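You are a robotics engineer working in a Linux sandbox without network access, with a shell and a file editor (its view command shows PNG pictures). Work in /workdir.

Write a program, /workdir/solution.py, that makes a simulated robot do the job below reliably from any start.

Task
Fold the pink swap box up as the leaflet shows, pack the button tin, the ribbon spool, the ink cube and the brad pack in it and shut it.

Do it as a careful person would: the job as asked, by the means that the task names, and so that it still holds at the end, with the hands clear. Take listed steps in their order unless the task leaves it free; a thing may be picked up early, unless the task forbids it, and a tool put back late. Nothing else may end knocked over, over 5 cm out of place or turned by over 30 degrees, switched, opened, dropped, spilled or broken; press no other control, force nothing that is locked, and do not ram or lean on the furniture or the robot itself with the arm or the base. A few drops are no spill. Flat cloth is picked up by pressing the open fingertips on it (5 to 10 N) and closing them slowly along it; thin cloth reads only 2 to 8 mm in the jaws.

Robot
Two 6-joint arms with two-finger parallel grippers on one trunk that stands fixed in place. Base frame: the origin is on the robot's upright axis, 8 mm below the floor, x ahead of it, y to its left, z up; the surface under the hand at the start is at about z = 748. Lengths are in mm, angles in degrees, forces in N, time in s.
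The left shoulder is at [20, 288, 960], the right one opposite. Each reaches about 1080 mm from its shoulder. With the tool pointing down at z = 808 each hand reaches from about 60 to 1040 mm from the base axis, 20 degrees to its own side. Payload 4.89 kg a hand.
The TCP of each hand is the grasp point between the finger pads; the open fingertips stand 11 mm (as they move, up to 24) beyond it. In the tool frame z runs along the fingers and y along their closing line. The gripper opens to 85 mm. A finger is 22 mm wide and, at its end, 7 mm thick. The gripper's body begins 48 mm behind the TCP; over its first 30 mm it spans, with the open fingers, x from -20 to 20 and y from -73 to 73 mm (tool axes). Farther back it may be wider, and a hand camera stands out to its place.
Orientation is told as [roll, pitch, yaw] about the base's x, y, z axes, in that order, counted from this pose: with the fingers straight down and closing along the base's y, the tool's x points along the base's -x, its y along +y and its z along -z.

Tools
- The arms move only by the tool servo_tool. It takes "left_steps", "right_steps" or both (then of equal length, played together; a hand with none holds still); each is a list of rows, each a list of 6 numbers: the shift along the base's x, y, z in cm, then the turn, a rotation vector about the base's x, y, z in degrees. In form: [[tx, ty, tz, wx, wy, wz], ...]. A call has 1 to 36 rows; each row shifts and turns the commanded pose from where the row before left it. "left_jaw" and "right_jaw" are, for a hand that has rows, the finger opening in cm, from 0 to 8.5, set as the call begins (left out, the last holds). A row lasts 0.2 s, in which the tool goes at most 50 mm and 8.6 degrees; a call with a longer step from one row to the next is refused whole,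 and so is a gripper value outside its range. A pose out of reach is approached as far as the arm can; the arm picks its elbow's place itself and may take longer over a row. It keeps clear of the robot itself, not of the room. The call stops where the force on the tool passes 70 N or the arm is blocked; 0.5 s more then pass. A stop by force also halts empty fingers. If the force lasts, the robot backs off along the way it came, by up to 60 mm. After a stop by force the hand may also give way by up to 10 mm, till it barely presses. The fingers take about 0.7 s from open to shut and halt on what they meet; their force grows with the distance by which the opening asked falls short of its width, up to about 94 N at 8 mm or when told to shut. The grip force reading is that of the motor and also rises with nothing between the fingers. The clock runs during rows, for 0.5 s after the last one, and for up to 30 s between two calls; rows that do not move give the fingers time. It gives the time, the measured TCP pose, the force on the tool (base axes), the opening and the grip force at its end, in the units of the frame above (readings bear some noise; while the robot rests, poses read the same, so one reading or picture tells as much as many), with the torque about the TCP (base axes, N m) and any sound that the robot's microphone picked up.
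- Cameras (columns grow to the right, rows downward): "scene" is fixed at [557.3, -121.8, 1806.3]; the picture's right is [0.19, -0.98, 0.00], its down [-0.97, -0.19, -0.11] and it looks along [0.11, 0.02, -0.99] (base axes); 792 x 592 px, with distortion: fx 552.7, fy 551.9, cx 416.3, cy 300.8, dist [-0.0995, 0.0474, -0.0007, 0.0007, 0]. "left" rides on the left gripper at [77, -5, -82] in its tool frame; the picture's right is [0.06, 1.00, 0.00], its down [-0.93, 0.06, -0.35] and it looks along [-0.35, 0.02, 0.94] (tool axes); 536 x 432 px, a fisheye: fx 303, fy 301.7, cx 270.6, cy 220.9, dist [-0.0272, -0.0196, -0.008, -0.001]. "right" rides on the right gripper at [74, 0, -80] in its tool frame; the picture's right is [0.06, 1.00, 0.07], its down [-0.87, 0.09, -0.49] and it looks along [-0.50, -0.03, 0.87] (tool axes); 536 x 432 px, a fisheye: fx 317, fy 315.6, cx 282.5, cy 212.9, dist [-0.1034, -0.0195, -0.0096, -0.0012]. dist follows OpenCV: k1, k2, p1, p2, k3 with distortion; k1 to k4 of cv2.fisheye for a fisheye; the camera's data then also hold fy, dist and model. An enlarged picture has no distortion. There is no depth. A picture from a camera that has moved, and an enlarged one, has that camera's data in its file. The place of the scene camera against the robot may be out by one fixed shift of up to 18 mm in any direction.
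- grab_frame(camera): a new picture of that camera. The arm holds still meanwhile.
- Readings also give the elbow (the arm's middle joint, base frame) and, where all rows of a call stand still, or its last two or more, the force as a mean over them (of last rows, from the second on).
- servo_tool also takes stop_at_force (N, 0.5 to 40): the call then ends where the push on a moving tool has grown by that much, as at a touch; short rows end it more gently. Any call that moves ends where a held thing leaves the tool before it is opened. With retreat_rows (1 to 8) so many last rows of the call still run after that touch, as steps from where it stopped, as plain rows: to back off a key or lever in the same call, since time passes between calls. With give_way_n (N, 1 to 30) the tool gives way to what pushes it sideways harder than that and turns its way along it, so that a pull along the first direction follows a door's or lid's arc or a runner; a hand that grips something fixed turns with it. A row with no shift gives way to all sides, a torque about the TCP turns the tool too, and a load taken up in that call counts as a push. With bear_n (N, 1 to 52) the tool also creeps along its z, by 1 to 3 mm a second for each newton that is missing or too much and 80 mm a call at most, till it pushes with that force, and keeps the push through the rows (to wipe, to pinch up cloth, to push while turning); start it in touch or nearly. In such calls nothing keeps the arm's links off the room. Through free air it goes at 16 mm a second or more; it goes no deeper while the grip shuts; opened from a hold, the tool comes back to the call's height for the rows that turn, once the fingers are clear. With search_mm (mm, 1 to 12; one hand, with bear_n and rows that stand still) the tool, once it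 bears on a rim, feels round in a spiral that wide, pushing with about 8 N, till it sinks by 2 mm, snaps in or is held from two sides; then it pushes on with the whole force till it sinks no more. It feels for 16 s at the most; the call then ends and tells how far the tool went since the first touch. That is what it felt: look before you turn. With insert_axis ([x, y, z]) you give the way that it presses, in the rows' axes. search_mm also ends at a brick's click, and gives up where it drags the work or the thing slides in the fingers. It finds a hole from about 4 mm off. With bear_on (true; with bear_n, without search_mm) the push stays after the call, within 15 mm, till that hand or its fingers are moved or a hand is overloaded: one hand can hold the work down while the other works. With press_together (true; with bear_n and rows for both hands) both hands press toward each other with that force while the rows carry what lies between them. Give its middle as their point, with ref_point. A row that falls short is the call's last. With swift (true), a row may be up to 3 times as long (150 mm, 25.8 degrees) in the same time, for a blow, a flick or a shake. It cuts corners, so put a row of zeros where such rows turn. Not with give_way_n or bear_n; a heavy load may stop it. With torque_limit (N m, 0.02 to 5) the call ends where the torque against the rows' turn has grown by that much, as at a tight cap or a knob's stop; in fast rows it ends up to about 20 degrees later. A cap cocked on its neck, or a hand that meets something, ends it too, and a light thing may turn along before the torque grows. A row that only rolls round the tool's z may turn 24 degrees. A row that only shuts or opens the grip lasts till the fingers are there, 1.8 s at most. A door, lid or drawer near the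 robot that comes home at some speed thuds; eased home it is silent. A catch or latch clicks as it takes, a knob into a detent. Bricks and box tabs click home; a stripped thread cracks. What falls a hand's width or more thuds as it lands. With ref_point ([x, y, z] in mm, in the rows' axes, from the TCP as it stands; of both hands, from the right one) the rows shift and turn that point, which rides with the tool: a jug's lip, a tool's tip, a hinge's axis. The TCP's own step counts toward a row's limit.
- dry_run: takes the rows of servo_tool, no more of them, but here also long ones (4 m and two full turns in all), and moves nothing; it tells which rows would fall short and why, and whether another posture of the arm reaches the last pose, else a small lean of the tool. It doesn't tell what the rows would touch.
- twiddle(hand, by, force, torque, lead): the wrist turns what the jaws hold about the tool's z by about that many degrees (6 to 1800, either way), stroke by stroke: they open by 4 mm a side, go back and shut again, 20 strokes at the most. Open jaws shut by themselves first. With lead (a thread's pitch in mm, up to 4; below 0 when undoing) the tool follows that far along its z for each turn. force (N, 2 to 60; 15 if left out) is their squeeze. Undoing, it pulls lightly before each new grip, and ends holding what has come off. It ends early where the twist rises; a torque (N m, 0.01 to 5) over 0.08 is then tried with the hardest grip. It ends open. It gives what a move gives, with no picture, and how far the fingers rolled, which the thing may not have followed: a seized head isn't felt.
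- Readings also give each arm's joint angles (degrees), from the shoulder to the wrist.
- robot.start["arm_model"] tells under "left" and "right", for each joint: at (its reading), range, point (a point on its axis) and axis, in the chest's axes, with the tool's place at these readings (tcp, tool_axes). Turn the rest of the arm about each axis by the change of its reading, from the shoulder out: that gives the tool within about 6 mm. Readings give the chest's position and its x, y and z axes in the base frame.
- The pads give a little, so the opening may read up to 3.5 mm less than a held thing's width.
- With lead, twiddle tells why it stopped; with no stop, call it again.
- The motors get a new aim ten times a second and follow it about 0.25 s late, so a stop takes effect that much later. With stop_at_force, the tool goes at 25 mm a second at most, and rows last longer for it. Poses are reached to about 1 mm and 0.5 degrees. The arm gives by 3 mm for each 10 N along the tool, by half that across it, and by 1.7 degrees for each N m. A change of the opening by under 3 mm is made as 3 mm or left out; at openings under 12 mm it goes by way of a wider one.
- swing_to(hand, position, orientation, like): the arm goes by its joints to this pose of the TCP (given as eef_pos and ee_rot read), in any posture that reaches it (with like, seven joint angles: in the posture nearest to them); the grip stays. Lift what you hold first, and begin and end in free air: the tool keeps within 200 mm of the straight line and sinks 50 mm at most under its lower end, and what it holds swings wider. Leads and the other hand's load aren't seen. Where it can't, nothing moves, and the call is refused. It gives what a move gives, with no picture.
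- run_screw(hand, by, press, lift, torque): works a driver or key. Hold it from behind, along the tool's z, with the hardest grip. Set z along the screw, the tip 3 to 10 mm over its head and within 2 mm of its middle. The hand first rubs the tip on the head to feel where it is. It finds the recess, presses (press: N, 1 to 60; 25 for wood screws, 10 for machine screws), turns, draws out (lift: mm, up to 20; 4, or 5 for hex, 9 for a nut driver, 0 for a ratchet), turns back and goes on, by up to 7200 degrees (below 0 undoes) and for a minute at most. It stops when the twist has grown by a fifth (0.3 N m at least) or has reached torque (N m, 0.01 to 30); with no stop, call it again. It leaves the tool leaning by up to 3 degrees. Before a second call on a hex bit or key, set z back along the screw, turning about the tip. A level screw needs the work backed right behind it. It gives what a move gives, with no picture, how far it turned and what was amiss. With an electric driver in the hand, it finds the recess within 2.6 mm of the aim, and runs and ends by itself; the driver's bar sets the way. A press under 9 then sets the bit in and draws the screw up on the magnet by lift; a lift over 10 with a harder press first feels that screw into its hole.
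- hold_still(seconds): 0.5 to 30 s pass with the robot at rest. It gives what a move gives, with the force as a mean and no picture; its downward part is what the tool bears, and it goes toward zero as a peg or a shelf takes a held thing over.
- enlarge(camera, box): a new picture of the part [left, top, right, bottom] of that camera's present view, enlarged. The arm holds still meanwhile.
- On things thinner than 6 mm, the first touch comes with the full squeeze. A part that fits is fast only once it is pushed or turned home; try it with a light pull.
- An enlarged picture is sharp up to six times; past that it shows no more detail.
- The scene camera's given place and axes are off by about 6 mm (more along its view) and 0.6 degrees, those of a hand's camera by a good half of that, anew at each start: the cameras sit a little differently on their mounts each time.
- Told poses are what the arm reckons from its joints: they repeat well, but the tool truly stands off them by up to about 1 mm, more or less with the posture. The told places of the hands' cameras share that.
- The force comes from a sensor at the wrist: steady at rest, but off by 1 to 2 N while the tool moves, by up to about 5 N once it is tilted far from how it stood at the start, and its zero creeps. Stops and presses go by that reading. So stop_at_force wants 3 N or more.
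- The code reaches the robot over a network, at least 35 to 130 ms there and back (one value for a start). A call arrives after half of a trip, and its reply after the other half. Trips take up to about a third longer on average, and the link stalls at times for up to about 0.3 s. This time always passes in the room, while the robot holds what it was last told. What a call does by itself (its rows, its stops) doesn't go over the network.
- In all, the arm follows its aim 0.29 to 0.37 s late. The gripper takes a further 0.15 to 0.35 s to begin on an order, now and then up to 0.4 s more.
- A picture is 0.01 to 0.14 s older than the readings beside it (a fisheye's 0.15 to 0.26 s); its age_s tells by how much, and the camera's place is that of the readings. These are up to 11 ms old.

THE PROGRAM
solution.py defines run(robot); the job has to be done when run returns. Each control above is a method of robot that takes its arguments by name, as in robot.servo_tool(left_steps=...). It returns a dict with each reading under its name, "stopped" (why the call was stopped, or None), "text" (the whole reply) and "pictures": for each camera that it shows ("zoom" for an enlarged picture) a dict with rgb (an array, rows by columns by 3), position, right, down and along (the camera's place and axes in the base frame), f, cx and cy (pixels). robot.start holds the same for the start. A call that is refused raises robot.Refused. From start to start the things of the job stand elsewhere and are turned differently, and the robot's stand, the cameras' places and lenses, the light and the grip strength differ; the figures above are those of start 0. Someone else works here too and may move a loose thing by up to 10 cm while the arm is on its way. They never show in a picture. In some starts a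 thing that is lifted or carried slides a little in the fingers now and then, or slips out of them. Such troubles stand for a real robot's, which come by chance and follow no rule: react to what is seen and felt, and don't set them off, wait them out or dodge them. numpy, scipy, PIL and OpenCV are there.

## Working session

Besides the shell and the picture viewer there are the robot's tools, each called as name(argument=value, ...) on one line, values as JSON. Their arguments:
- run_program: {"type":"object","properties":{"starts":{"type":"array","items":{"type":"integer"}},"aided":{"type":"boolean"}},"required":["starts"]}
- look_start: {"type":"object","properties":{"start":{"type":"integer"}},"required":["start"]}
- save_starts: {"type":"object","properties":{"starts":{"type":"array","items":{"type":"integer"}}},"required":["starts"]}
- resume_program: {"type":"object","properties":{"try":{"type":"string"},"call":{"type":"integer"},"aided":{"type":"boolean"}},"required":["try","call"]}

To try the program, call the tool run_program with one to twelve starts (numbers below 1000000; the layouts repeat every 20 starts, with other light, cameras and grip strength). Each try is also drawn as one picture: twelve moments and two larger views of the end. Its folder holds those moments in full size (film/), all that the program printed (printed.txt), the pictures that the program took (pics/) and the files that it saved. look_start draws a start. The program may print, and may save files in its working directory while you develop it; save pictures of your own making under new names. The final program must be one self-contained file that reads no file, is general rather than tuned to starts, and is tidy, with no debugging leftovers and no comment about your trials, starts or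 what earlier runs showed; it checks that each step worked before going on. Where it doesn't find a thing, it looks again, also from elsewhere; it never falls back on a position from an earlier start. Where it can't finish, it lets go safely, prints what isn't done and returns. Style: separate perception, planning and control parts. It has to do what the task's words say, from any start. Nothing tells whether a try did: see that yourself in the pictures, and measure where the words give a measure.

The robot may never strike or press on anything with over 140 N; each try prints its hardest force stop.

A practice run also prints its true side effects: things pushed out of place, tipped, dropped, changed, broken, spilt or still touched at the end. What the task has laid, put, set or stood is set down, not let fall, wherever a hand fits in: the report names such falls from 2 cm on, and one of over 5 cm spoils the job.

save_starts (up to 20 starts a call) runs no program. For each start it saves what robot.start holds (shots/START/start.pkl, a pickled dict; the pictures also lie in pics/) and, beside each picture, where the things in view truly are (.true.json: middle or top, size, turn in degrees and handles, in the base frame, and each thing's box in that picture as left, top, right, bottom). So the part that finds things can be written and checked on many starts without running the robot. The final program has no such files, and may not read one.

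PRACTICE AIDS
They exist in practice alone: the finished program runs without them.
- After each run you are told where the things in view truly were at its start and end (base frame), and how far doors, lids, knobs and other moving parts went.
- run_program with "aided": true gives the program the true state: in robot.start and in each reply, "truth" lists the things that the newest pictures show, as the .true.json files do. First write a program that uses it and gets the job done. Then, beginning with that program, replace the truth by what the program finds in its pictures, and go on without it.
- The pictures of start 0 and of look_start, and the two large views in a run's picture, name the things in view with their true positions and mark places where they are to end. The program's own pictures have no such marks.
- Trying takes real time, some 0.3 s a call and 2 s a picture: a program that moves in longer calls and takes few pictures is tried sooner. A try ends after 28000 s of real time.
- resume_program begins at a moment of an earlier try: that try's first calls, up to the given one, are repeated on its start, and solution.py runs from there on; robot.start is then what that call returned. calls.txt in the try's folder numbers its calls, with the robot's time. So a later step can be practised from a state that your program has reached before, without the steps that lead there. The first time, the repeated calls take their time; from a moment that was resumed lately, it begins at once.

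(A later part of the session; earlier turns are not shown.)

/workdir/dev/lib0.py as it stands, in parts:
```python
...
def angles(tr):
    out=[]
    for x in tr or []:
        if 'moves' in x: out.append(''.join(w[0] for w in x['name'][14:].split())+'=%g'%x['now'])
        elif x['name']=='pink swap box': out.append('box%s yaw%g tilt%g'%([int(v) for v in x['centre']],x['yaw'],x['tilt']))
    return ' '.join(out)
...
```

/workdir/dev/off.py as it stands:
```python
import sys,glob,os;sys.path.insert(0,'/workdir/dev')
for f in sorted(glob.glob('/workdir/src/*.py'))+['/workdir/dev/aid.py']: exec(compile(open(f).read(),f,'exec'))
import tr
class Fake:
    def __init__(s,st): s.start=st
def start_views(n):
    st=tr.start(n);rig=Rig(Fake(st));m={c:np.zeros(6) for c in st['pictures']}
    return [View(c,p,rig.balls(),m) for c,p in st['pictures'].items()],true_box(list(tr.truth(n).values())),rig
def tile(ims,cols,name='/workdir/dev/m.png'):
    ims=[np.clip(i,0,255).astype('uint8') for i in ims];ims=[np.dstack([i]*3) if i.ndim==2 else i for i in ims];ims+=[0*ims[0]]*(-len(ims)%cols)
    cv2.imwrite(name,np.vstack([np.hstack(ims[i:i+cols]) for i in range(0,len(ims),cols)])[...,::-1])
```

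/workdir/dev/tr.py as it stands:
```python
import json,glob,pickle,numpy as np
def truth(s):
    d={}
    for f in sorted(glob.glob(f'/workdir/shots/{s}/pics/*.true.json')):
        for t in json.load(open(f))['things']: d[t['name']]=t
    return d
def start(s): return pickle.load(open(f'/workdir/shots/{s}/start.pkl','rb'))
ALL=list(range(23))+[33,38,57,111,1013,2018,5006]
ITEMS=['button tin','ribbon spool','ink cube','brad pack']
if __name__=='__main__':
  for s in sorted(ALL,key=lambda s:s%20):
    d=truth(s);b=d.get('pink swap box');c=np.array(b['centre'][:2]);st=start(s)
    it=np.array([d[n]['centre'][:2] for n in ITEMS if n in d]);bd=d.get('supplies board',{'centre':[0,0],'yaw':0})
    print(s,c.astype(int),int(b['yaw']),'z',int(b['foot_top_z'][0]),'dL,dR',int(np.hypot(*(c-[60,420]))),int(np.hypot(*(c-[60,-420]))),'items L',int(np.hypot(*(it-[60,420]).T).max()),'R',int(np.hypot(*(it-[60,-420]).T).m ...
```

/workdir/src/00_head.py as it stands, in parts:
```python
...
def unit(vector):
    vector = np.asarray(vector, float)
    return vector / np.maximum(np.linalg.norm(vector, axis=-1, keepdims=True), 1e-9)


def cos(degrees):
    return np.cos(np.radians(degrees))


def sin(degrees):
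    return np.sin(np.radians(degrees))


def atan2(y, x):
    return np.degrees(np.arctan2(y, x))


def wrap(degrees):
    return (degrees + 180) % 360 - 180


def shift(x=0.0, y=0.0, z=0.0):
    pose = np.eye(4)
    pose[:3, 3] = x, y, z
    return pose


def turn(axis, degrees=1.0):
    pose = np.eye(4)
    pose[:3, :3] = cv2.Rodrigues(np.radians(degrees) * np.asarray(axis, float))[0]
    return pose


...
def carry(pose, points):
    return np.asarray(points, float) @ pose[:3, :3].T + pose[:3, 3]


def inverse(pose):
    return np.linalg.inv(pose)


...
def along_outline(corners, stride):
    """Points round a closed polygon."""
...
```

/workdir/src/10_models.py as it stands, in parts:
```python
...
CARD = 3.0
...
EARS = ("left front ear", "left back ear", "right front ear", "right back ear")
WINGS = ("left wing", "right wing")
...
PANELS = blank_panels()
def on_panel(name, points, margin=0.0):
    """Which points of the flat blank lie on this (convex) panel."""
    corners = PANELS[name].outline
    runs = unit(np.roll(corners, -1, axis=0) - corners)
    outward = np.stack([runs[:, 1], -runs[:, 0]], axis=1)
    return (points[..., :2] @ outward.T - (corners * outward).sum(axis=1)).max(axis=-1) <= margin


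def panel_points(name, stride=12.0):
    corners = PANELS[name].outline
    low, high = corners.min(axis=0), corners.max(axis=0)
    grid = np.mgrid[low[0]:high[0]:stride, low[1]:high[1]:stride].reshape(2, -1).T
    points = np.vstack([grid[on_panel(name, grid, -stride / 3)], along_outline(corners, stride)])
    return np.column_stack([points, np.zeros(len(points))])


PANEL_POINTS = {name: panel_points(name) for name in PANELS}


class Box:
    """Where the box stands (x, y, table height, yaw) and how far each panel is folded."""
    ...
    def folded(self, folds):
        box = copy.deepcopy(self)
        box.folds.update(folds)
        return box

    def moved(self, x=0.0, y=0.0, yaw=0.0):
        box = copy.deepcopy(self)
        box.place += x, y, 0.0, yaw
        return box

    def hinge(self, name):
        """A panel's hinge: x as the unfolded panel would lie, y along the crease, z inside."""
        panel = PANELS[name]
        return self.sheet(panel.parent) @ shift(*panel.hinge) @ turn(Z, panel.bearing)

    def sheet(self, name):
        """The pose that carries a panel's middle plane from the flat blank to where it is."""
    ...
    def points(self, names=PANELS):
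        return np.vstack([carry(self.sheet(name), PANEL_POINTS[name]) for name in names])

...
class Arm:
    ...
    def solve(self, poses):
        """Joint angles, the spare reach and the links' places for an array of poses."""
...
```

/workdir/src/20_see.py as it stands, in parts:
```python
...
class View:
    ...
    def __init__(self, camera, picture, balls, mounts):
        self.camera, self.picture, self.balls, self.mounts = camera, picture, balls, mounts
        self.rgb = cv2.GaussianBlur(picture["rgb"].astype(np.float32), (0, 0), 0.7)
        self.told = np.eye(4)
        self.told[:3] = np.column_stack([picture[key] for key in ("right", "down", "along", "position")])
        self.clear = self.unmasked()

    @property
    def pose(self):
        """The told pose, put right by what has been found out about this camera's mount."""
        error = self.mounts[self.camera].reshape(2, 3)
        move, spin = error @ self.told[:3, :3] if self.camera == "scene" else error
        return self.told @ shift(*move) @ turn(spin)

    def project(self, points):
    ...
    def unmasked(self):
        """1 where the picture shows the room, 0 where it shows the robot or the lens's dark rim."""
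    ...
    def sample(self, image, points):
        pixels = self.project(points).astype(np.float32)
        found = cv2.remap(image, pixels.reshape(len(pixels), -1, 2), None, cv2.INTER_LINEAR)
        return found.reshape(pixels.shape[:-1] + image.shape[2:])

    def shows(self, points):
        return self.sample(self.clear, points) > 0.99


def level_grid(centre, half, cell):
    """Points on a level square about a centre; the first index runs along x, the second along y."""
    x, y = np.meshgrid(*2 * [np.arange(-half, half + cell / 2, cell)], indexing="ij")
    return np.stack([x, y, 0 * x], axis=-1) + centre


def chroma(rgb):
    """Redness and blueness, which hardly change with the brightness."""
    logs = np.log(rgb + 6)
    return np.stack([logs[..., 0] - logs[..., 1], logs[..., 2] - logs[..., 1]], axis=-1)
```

```bash
cd /workdir && python3 - <<'E'
s=open('src/20_see.py').read()
s=s.replace("""        self.clear = self.unmasked()
""","""        self.clear = self.unmasked()
        self.chroma, self.pinkness = chroma(self.rgb), None
""")
s=s.replace("""    def shows(self, points):
        return self.sample(self.clear, points) > 0.99
""","""    def shows(self, points):
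        return self.sample(self.clear, points) > 0.99

    def cast(self, points, height):
        \"\"\"Where the lines of sight through the points meet a level plane.\"\"\"
        eye = self.pose[:3, 3]
        return eye + (points - eye) * (height - eye[2]) / np.minimum(points[..., 2:] - eye[2], -20)
""")
s=s.replace("""        pixels = self.project(points).astype(np.float32)
        found = cv2.remap(image, pixels.reshape(len(pixels), -1, 2), None, cv2.INTER_LINEAR)
        return found.reshape(pixels.shape[:-1] + image.shape[2:])
""","""        pixels = self.project(points).astype(np.float32)
        shape = pixels.shape[:-1] + image.shape[2:]
        if not pixels.size:
            return np.zeros(shape)
        return cv2.remap(image, pixels.reshape(len(pixels), -1, 2), None, cv2.INTER_LINEAR).reshape(shape)
""")
s=s.rstrip()+'''


def blur(image, cells):
    return cv2.GaussianBlur(image.astype(np.float32), (0, 0), cells)


def correlate(image, kernel):
    return cv2.filter2D(image.astype(np.float32), -1, kernel.astype(np.float32),
                        borderType=cv2.BORDER_CONSTANT)


def peak(image):
    return np.unravel_index(image.argmax(), image.shape)


'''
open('src/20_see.py','w').write(s)
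E
cat > src/21_seebox.py <<'E'
# ======================================================================================
# Perception: the box
# ======================================================================================
# The card's faces are pink and its cut edges grey, so the model is fitted to the lines
# along which pink ends.

PINKWARD = np.array([3.0, 1.7], np.float32)
Rim = namedtuple("Rim", "flat outward cut")
Marks = namedtuple("Marks", "panel flat place across along")


def panel_rim(name, stride=8.0):
    corners = np.pad(PANELS[name].outline, ((0, 0), (0, 1)))
    flat, outward = [], []
    for start, end in zip(corners, np.roll(corners, -1, axis=0)):
        count = int(np.linalg.norm(end - start) / stride)
        flat += [start + (end - start) * (k + 0.5) / count for k in range(count)]
        outward += [np.cross(unit(end - start), Z)] * count
    flat, outward = np.array(flat), np.array(outward)
    joined = [other for other in PANELS if other == PANELS[name].parent or name == PANELS[other].parent]
    crease = np.any([on_panel(other, flat + outward) for other in joined], axis=0)
    return Rim(flat + outward * crease[:, None], outward, ~crease)


RIMS = {name: panel_rim(name) for name in PANELS}


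def family(names):
    """The panels and all that hang on them."""
    children = [name for name in PANELS if PANELS[name].parent in names and name not in names]
    return family([*names, *children]) if children else list(names)


def first_hit(sheets, eye, points):
    """How far behind each point its line of sight first meets card; infinite if it meets none."""
    depth = np.full(len(points), np.inf)
    for name, sheet in sheets.items():
        start, ends = carry(inverse(sheet), eye), carry(inverse(sheet), points)
        part = start[2] / (start[2] - ends[:, 2] + 1e-9)
        hit = on_panel(name, start + part[:, None] * (ends - start)) & (part > 0)
        depth = np.where(hit, np.minimum(depth, part), depth)
    return (depth - 1) * np.linalg.norm(points - eye, axis=1)


def rim_marks(sheets, eye):
    """Marks round the faces that a camera sees, and how wide the cut edge beside each looks."""
    parts = []
    for name, sheet in sheets.items():
        rim = RIMS[name]
        flat = rim.flat + Z * CARD / 2 * np.sign((eye - sheet[:3, 3]) @ sheet[:3, 2])
        place, outward = carry(sheet, flat), rim.outward @ sheet[:3, :3].T
        sight, along = unit(place - eye), np.cross(sheet[:3, 2], outward)
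        across = unit(np.cross(along, sight))
        face = (across * outward).sum(axis=1, keepdims=True)
        edge = -CARD * rim.cut * (sight * outward).sum(axis=1)
        columns = np.full(len(flat), list(PANELS).index(name)), flat, place, across * np.sign(face), along, edge
        parts.append([column[np.abs(face[:, 0]) > 0.1] for column in columns])
    *columns, edge = map(np.concatenate, zip(*parts))
    return Marks(*columns), edge


def visible_marks(box, view, names):
    """The marks of these panels which nothing hides and beyond which no pink follows."""
    sheets, eye = {name: box.sheet(name) for name in PANELS}, view.pose[:3, 3]
    marks, edge = rim_marks({name: sheets[name] for name in names}, eye)
    inner, outer = marks.place - 2.5 * marks.across, marks.place + 4 * marks.across
    within, beyond = first_hit(sheets, eye, np.vstack([inner, outer])).reshape(2, -1)
    keep = (within > -8) & (np.isinf(beyond) | (beyond > 0) & (edge > 1.5))
    keep &= view.shows(inner) & view.shows(outer)
    return Marks(*(column[keep] for column in marks))


def edge_offsets(view, marks, reach):
    """How far from each mark the pink ends, and how plainly."""
    offsets = np.arange(-reach - 2, reach + 2.1, 0.5)
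    probes = (marks.place[:, None, None] + offsets[:, None] * marks.across[:, None, None]
              + np.array([-3, -1, 1, 3])[:, None, None] * marks.along[:, None, None])
    profile = view.sample(view.pinkness, probes).mean(axis=1)
    fall = -8 * ndimage.gaussian_filter1d(profile, 2.0, order=1, mode="nearest")
    best = (fall * np.exp(-0.5 * (offsets / reach) ** 2))[:, 1:-1].argmax(axis=1)
    before, top, after = (fall[np.arange(len(best)), best + k] for k in range(3))
    fraction = np.clip(0.5 * (after - before) / np.maximum(2 * top - before - after, 1e-6), -2, 2)
    return offsets[best + 1] + 0.5 * fraction, top


class BoxFit:
    """Fits the box's place and folds, and on request the cameras' mounts, to some views."""

    def __init__(self, box, views, folds=(), names=PANELS, height=0.05, mounts=()):
        self.box, self.views, self.names = box.moved(), views, names
        self.folds, self.cameras = list(folds), list(mounts)
        loose = {"scene": [8.0, 8.0, 10.0, 0.6, 0.6, 0.6]}
        self.slack = np.hstack([[50, 50, height, 20], [15] * len(folds)]
                               + [loose.get(camera, [3.5] * 3 + [0.35] * 3) for camera in self.cameras])
        known = [box.place, [box.folds[name] for name in folds]]
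        self.values = np.hstack(known + [views[0].mounts[camera] for camera in self.cameras])
        self.prior = np.hstack(known + [np.zeros(6)] * len(self.cameras))

    def apply(self, values):
        self.box.place, folds, mounts = np.split(values, [4, 4 + len(self.folds)])
        self.box.folds.update(zip(self.folds, folds))
        self.views[0].mounts.update(zip(self.cameras, mounts.reshape(-1, 6)))

    def misses(self, values, matches):
        self.apply(values)
        sheets = np.array([self.box.sheet(name) for name in PANELS])
        misses = []
        for view, marks, target, normal in matches:
            sheet = sheets[marks.panel]
            place = np.einsum("kij,kj->ki", sheet[:, :3, :3], marks.flat) + sheet[:, :3, 3]
            misses.append(((view.project(place) - target) * normal).sum(axis=1))
        return np.concatenate(misses)

    def step(self, reach):
        matches, plain = [], []
        for view in self.views:
            marks = visible_marks(self.box, view, self.names)
            offset, fall = edge_offsets(view, marks, reach)
            pixel = view.project(marks.place)
            normal = view.project(marks.place + marks.across) - pixel
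            matches.append((view, marks, pixel + offset[:, None] * normal,
                            normal / (normal ** 2).sum(axis=1, keepdims=True)))
            plain.append(np.clip(4 * fall - 0.5, 0, 1))
        miss = self.misses(self.values, matches)
        slopes = np.array([self.misses(self.values + nudge, matches) - miss
                           for nudge in 0.01 * np.eye(len(self.values))]) / 0.01
        weighted = slopes * np.concatenate(plain) / (1 + (3 * miss / reach) ** 2) / 4
        self.values = self.values - np.linalg.solve(
            weighted @ slopes.T + np.diag(self.slack ** -2.0),
            weighted @ miss + (self.values - self.prior) / self.slack ** 2)
        self.apply(self.values)

    def run(self, reaches=(8, 5, 3, 3)):
        for reach in reaches:
            self.step(reach)
        return self.box


def agreement(box, views, names=PANELS):
    """The share of these panels' rims at which the pictures show the pink to end."""
    found = [edge_offsets(view, visible_marks(box, view, names), 4) for view in views]
    offset, fall = map(np.concatenate, zip(*found))
    return ((np.abs(offset) < 2.5) & (fall > 0.15)).sum() / (len(fall) + 3)


def scan_folds(box, views, ranges):
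    """Try out all the given fold angles and keep those at which the pictures show the rims best."""
    names = family(ranges)
    extent = max(sum(PANELS[name].length for name in names if name not in WINGS + EARS), 50)
    probe = max(1.5, extent * np.radians(max(angles.step for angles in ranges.values())) / 2)
    shapes = [box.folded(dict(zip(ranges, angles))) for angles in itertools.product(*ranges.values())]
    scores = np.zeros(len(shapes))
    for name in names:
        sheets, rim = np.array([shape.sheet(name) for shape in shapes]), RIMS[name]
        axes, normal = sheets[:, :3, :3].transpose(0, 2, 1), sheets[:, None, :3, 2]
        middle, outward = rim.flat @ axes + sheets[:, None, :3, 3], rim.outward @ axes
        for view in views:
            sight = middle - view.pose[:3, 3]
            side = -np.sign((sight * normal).sum(axis=-1, keepdims=True))
            across = side * unit(np.cross(sight, np.cross(normal, outward)))
            place = middle + side * normal * CARD / 2
            inner, outer = place - (probe + 0.5) * across, place + probe * across
            fall = view.sample(view.pinkness, inner) - view.sample(view.pinkness, outer)
            scores += (fall * view.shows(place)).sum(axis=1)
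    return shapes[scores.argmax()]


def search_box(box, views, half, yaws, cell=4.0):
    """Find the box in its present shape anywhere within half of its place."""
    grid = level_grid(box.place[:3], half + 340, cell)
    fields = []
    for view in views:
        slope = np.array(np.gradient(blur(view.sample(view.chroma @ PINKWARD, grid), 1.5)))
        slope *= ndimage.binary_erosion(view.shows(grid), iterations=3) / np.hypot(np.hypot(*slope), 0.1)
        fields.append(-blur(np.gradient(slope[0], axis=0) + np.gradient(slope[1], axis=1), 1.0))
    best = -np.inf, box
    for yaw in yaws:
        shape, score = box.moved(yaw=yaw), 0.0
        for view, field in zip(views, fields):
            shadow = np.zeros((181, 181), np.float32)
            for name, panel in PANELS.items():
                corners = view.cast(carry(shape.sheet(name), np.pad(panel.outline, ((0, 0), (0, 1)))), box.place[2])
                cv2.fillPoly(shadow, [np.rint((corners - box.place[:3])[:, 1::-1] / cell + 90).astype(np.int32)], 1.0)
            score = score + correlate(field, shadow)
        if score.max() > best[0]:
            best = score.max(), shape.moved(*(grid[peak(score)] - box.place[:3])[:2])
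    return best[1]


E
cat > src/22_seethings.py <<'E'
# ======================================================================================
# Perception: the supplies, their board and the leaflet
# ======================================================================================
# A tint is a chroma less that of the card in the same camera, which cancels the colour cast.

Kind = namedtuple("Kind", "tint round width length")
Item = namedtuple("Item", "name place yaw")
ITEM_HEIGHT, BOARD = 19.5, 6.0
SUPPLIES = {
    "button tin": Kind((-0.27, -0.14), True, 46.0, 46.0),
    "ribbon spool": Kind((0.50, -0.22), True, 42.0, 42.0),
    "ink cube": Kind((0.14, 0.62), False, 34.5, 34.5),
    "brad pack": Kind((-0.80, -0.45), False, 34.0, 52.0),
}
OTHER_TINTS = (0.0, 0.0), (0.22, 0.04), (-0.14, -0.27), (-0.15, -0.45), (0.05, -0.35)


def colour_masks(tints):
    """For each supply, where its tint is the nearest of all known ones."""
    known = np.array([kind.tint for kind in SUPPLIES.values()] + list(OTHER_TINTS), np.float32)
    nearest = ((tints[..., None, :] - known) ** 2).sum(axis=-1).argmin(axis=-1)
    return {name: nearest == index for index, name in enumerate(SUPPLIES)}


def roundness(rgb, diameter, cell):
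    """How well edges on all sides of each cell make up a circle of about this size."""
    dx, dy = np.gradient(blur(np.log(rgb + 6), 1.0 / cell), cell, axis=(0, 1))
    power = (dx * dx + dy * dy).sum(axis=-1) + 0.04 ** 2
    straight, skew = (dx * dx - dy * dy).sum(axis=-1) / power, (2 * dx * dy).sum(axis=-1) / power
    x, y, _ = np.moveaxis(level_grid(np.zeros(3), 30, cell), -1, 0)
    bearing, best = atan2(y, x), 0.0
    for radius in diameter * np.array([0.37, 0.41, 0.45, 0.49, 0.53]):
        arcs = [np.exp(-0.5 * ((np.hypot(x, y) - radius) / 1.1) ** 2) * (cos(bearing - middle) > 0.8)
                for middle in range(0, 360, 45)]
        parts = np.array([correlate(straight, arc * cos(2 * bearing) / arc.sum())
                          + correlate(skew, arc * sin(2 * bearing) / arc.sum()) for arc in arcs])
        best = np.maximum(best, parts.mean(axis=0) - parts.std(axis=0))
    return best


def find_item(view, pink, name, centre, half):
    """Look for a supply whose foot is about level with the centre; None if it isn't seen."""
    kind, cell = SUPPLIES[name], 1.0 if half < 200 else 1.5
    rise = ITEM_HEIGHT * Z * (1.0 if kind.round else 0.5)
    grid = level_grid(centre + rise, half + 30, cell)
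    coloured = colour_masks(blur(view.sample(view.chroma, grid), 1.0) - pink)[name]
    seen = ndimage.minimum_filter(view.shows(grid), int(kind.length / cell), mode="constant")
    share = ndimage.uniform_filter(coloured.astype(np.float32), int(0.75 * kind.width / cell)) * seen
    if kind.round:
        score = roundness(view.sample(view.rgb, grid), kind.width, cell) * np.clip(share / 0.3, 0, 1)
        return Item(name, grid[peak(score)] - rise, 0.0) if score.max() > 0.3 else None
    if share.max() < 0.5:
        return None
    patch = ndimage.binary_opening(coloured, iterations=2)
    patch &= np.linalg.norm(grid - grid[peak(share)], axis=-1) < 0.9 * kind.length
    middle, (length, width), yaw = cv2.minAreaRect(grid[patch][:, :2].astype(np.float32))
    return Item(name, np.array([*middle, centre[2]]), yaw + 90 * (width > length))


def hull(points):
    """The convex outline of points on the table, anticlockwise."""
    return cv2.convexHull(np.ascontiguousarray(points[:, :2], np.float32))[:, 0].astype(float)


def ground_under(view, grid, spots, reach, wood):
    """The outline of the plain surface on which some spots are seen."""
    rgb, seen, away = blur(view.sample(view.rgb, grid), 1.0), view.shows(grid), outside(hull(spots), grid)
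    looks = np.dstack([chroma(rgb), 0.3 * np.log(rgb[..., 1] + 6)])
    near = looks[seen & (away < 8)]
    ground = np.median(near[near[:, 2] > np.median(near[:, 2])], axis=0)
    table = np.append(chroma(wood), 0.3 * np.log(wood[1] + 6))
    like = np.linalg.norm(looks - ground, axis=-1) < 0.8 * np.linalg.norm(looks - table, axis=-1)
    like = ndimage.binary_closing(like & seen & (away < reach), iterations=2)
    parts = ndimage.label(ndimage.binary_opening(like, iterations=3) | (away < 8))[0]
    return hull(grid[parts == parts[peak(-away)]])


def find_drawings(view, grid, box):
    """Points of the leaflet's pink drawings: the biggest flock of pink patches off the box."""
    card = cKDTree(view.cast(box.points(), box.place[2]))
    pink = (view.sample(view.pinkness, grid) > 0.7) & view.shows(grid)
    parts, count = ndimage.label(ndimage.binary_opening(ndimage.binary_closing(pink)))
    patches = [grid[parts == k] for k in np.flatnonzero(np.abs(np.bincount(parts.ravel()) - 900) < 760)]
    patches = [patch for patch in patches if card.query(patch.mean(axis=0))[0] > 20]
    if not patches:
        return None
    middles = np.array([patch.mean(axis=0) for patch in patches])
    linked = np.linalg.matrix_power(np.linalg.norm(middles - middles[:, None], axis=-1) < 175, 6)
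    flock = np.flatnonzero(linked[linked.sum(axis=1).argmax()])
    return np.vstack([patches[k] for k in flock]) if len(flock) > 1 else None


E
python3 - <<'E'
s=open('/workdir/src/00_head.py').read()
s=s.rstrip()+'''


def outside(corners, points):
    """How far points lie outside a convex, anticlockwise polygon; below 0 within it."""
    runs = unit(np.roll(corners, -1, axis=0) - corners)
    outward = np.stack([runs[:, 1], -runs[:, 0]], axis=1)
    return (points[..., :2] @ outward.T - (corners * outward).sum(axis=1)).max(axis=-1)


'''
open('/workdir/src/00_head.py','w').write(s)
s=open('/workdir/src/10_models.py').read()
a=s.index('    corners = PANELS[name].outline\n    runs');b=s.index('def panel_points')
s=s[:a]+'    return outside(PANELS[name].outline, points) <= margin\n\n\n'+s[b:]
s=s.replace("lie on this (convex) panel","lie on this panel")
s=s.replace("""        box = copy.deepcopy(self)
        box.folds.update(folds)
        return box
""","""        box = Box(*self.place)
        box.folds = {**self.folds, **folds}
        return box
""").replace("""        box = copy.deepcopy(self)
        box.place +=""","""        box = self.folded({})
        box.place +=""")
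s=s.replace("""PANEL_POINTS = {name: panel_points(name) for name in PANELS}
""","""PANEL_POINTS = {name: panel_points(name) for name in PANELS}
HINGES = {name: shift(*panel.hinge) @ turn(Z, panel.bearing) for name, panel in PANELS.items()}
""").replace("""        panel = PANELS[name]
        return self.sheet(panel.parent) @ shift(*panel.hinge) @ turn(Z, panel.bearing)
""","""        return self.sheet(PANELS[name].parent) @ HINGES[name]
""").replace("""        panel = PANELS[name]
        return (self.hinge(name) @ turn(Y, -self.folds[name]) @ turn(Z, -panel.bearing)
                @ shift(-panel.hinge[0], -panel.hinge[1]))
""","""        return self.hinge(name) @ turn(Y, -self.folds[name]) @ inverse(HINGES[name])
""")
open('/workdir/src/10_models.py','w').write(s)
E
sed -i '/^import copy/d' src/00_head.py
cat > /tmp/a.py <<'E'
exec(open('dev/off.py').read())
ims=[]
for n in tr.ALL[:20]:
    vs,b,rig=start_views(n);T=tr.truth(n);v=[v for v in vs if v.camera=='scene'][0]
    t=time.time();f=search_box(Box(650,0,742,0),[v],450,range(0,360,4));t1=time.time()-t
    P=f.points();pk={}
    for w in vs:
        q=P[w.shows(P)];pk[w.camera]=np.median(w.sample(w.chroma,q),0) if len(q)>10 else np.array([.3,.05]);w.pinkness=np.clip(1+(w.chroma-pk[w.camera].astype('f'))@PINKWARD,0,1)
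    g=BoxFit(f,vs,height=10,mounts=pk).run((20,14,8,5,3,3));t2=time.time()-t
    its={k:find_item(v,pk['scene'],k,g.place[:3]+6*Z,600) for k in list(SUPPLIES)[2:]}
    c=np.mean([i.place for i in its.values() if i],0)
    its.update({k:find_item(v,pk['scene'],k,c,150) for k in list(SUPPLIES)[:2]});t3=time.time()-t
    d=lambda a:np.r_[(a.place-b.place)[:3],wrap(a.place[3]-b.place[3])]
    print(n,d(f),d(g),'%.2f'%agreement(g,vs),*[(np.r_[(i.place-T[k]['centre'])[:2],(i.yaw-T[k]['yaw']+45)%90-45][:2 if SUPPLIES[k].round else 3].round().astype(int) if i and k in T else (bool(i),k in T)) for k,i in its.items()],'%.1f %.1f %.1f'%(t1,t2,t3))
    grid=level_grid(g.place[:3],600,3);wood=np.median(v.sample(v.rgb,carry(g.pose,np.column_stack([along_outline([(175,-150),(175,300),(-175,300),(-175,-150)],10),np.zeros(164)]))),0)
    dr=find_drawings(v,grid,g);im=v.sample(v.rgb,grid).astype('uint8').copy()
    for sp,r in ((dr,60),(np.vstack([i.place+20*np.array([X,Y,-X,-Y]) for i in its.values() if i]),65)):
        if sp is None: continue
        H=ground_under(v,grid,sp,r,wood);cv2.polylines(im,[np.rint((H-g.place[:2])[:,::-1]/3+200).astype('i')],True,(0,0,255),1)
    ims.append(im[::-1,::-1][:300])
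tile(ims,5)
E
python3 /tmp/a.py
```

```text
0 [-15.3 -14.1  -6.   -0.2] [ 2.1 -6.  -5.  -0.1] 0.95 [ 2 -7 -1] [ 2 -6  0] [ 2 -6] [ 1 -6] 0.6 0.9 2.7
1 [-10.    7.8   7.    0.9] [-6.8  0.2  4.7 -0.1] 0.94 [-6  1  0] [-6  1  0] [-6  3] [-6  2] 0.6 0.8 2.6
2 [ 1.  17.  -7.  -1.7] [ 0.9 -3.1 -0.9 -0.2] 0.94 [ 2 -3  0] [ 1 -1  0] [ 1 -1] [1 0] 0.6 0.8 2.6
3 [-7.2 12.  -7.   0.4] [ 0.4 -4.7 -1.3  0.1] 0.96 [ 2 -5 -2] [ 2 -4  1] [ 2 -5] [ 2 -4] 0.6 0.8 2.6
4 [  6.8 -19.    9.    1.2] [-1.1 -3.8  2.4 -0. ] 0.96 [ 0 -4 -1] [-1 -3  0] (False, True) [ 0 -4] 0.6 0.8 2.5
5 [ 2.4  8.  -7.  -1.3] [-1.6 -2.6 -3.3 -0.1] 0.94 [ 1 -1  0] [-1 -1 -1] [-1 -1] [-1 -1] 0.6 0.8 2.6
6 [ -3.  -23.6   4.    1.1] [-4.1 -2.1  1.   0.1] 0.95 (False, True) [-2 -2  0] [-2 -2] [-1 -2] 0.6 0.8 2.6
7 [-15.4   6.8  12.    1.1] [-2.4 -1.   0.3  0. ] 0.95 [0 0 1] [0 0 0] [-1  1] [-1  1] 0.6 0.8 2.7
8 [-5.   3.4 -7.   1.1] [-3.5 -1.2  1.8  0.1] 0.96 [-2  0  0] [-2 -1 -3] [-3  2] [-2  0] 0.6 0.8 2.6
9 [-12.    5.2  -3.    2.2] [-2.3 -2.2 -0.8 -0. ] 0.96 [-1 -2  2] [ 0 -2  1] [-1 -2] [ 0 -2] 0.6 0.8 2.6
10 [ 0.2 19.2 12.  -1.9] [0.8 1.2 0.4 0. ] 0.76 [3 1 0] [2 1 1] [2 2] [2 1] 0.6 0.8 2.6
11 [-10.6   7.4   2.    0.3] [ 0.9  0.7 -3.3 -0.1] 0.95 [ 3 -1  1] [2 0 2] [1 0] [2 1] 0.6 0.8 2.6
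12 [-22.4   6.6   1.   -1.3] [-4.7 -4.2  1.2 -0.1] 0.96 [-3 -3  0] [-4 -4 -1] (False, True) [-4 -4] 0.6 0.8 2.6
13 [-10.4  16.4  -8.    1. ] [-1.4  0.  -2.7  0.1] 0.96 [ 1  0 -6] [1 1 0] [1 2] [0 1] 0.6 0.8 2.5
14 [-11.6  -6.8  -7.   -0.5] [ 1.7 -0.7 -4.1 -0.1] 0.97 [ 3 -3  2] [ 3 -2  1] [ 3 -1] [ 3 -2] 0.6 0.8 2.6
15 [1.  2.  5.  0.4] [ 0.2 -2.4  1.  -0.3] 0.96 [-2 -1  5] [-2 -1  0] [-2  0] [-2  0] 0.6 0.8 2.5
16 [11.8 -0.6 -2.  -0.4] [ 0.2 -2.1  1.9 -0. ] 0.94 [ 0 -1 -1] [-2  0  0] [1 0] [ 0 -1] 0.6 0.8 2.5
17 [-4.  -6.5 12.   2.1] [ 0.9 -5.1  1.   0. ] 0.95 [ 2 -5  2] [ 2 -6  0] [ 2 -6] [ 2 -5] 0.6 0.8 2.6
18 [ 4.9 -9.8 10.   0.8] [-1.3 -2.2  1.   0.1] 0.97 [-1 -2 -1] [-2 -3  0] [-2 -2] [-3 -2] 0.6 0.8 2.5
19 [-1.   8.   5.  -1.9] [-0.5  2.1  0.9 -0.1] 0.95 [2 2 1] [-1  2  0] [0 3] [0 2] 0.6 0.8 2.6
```

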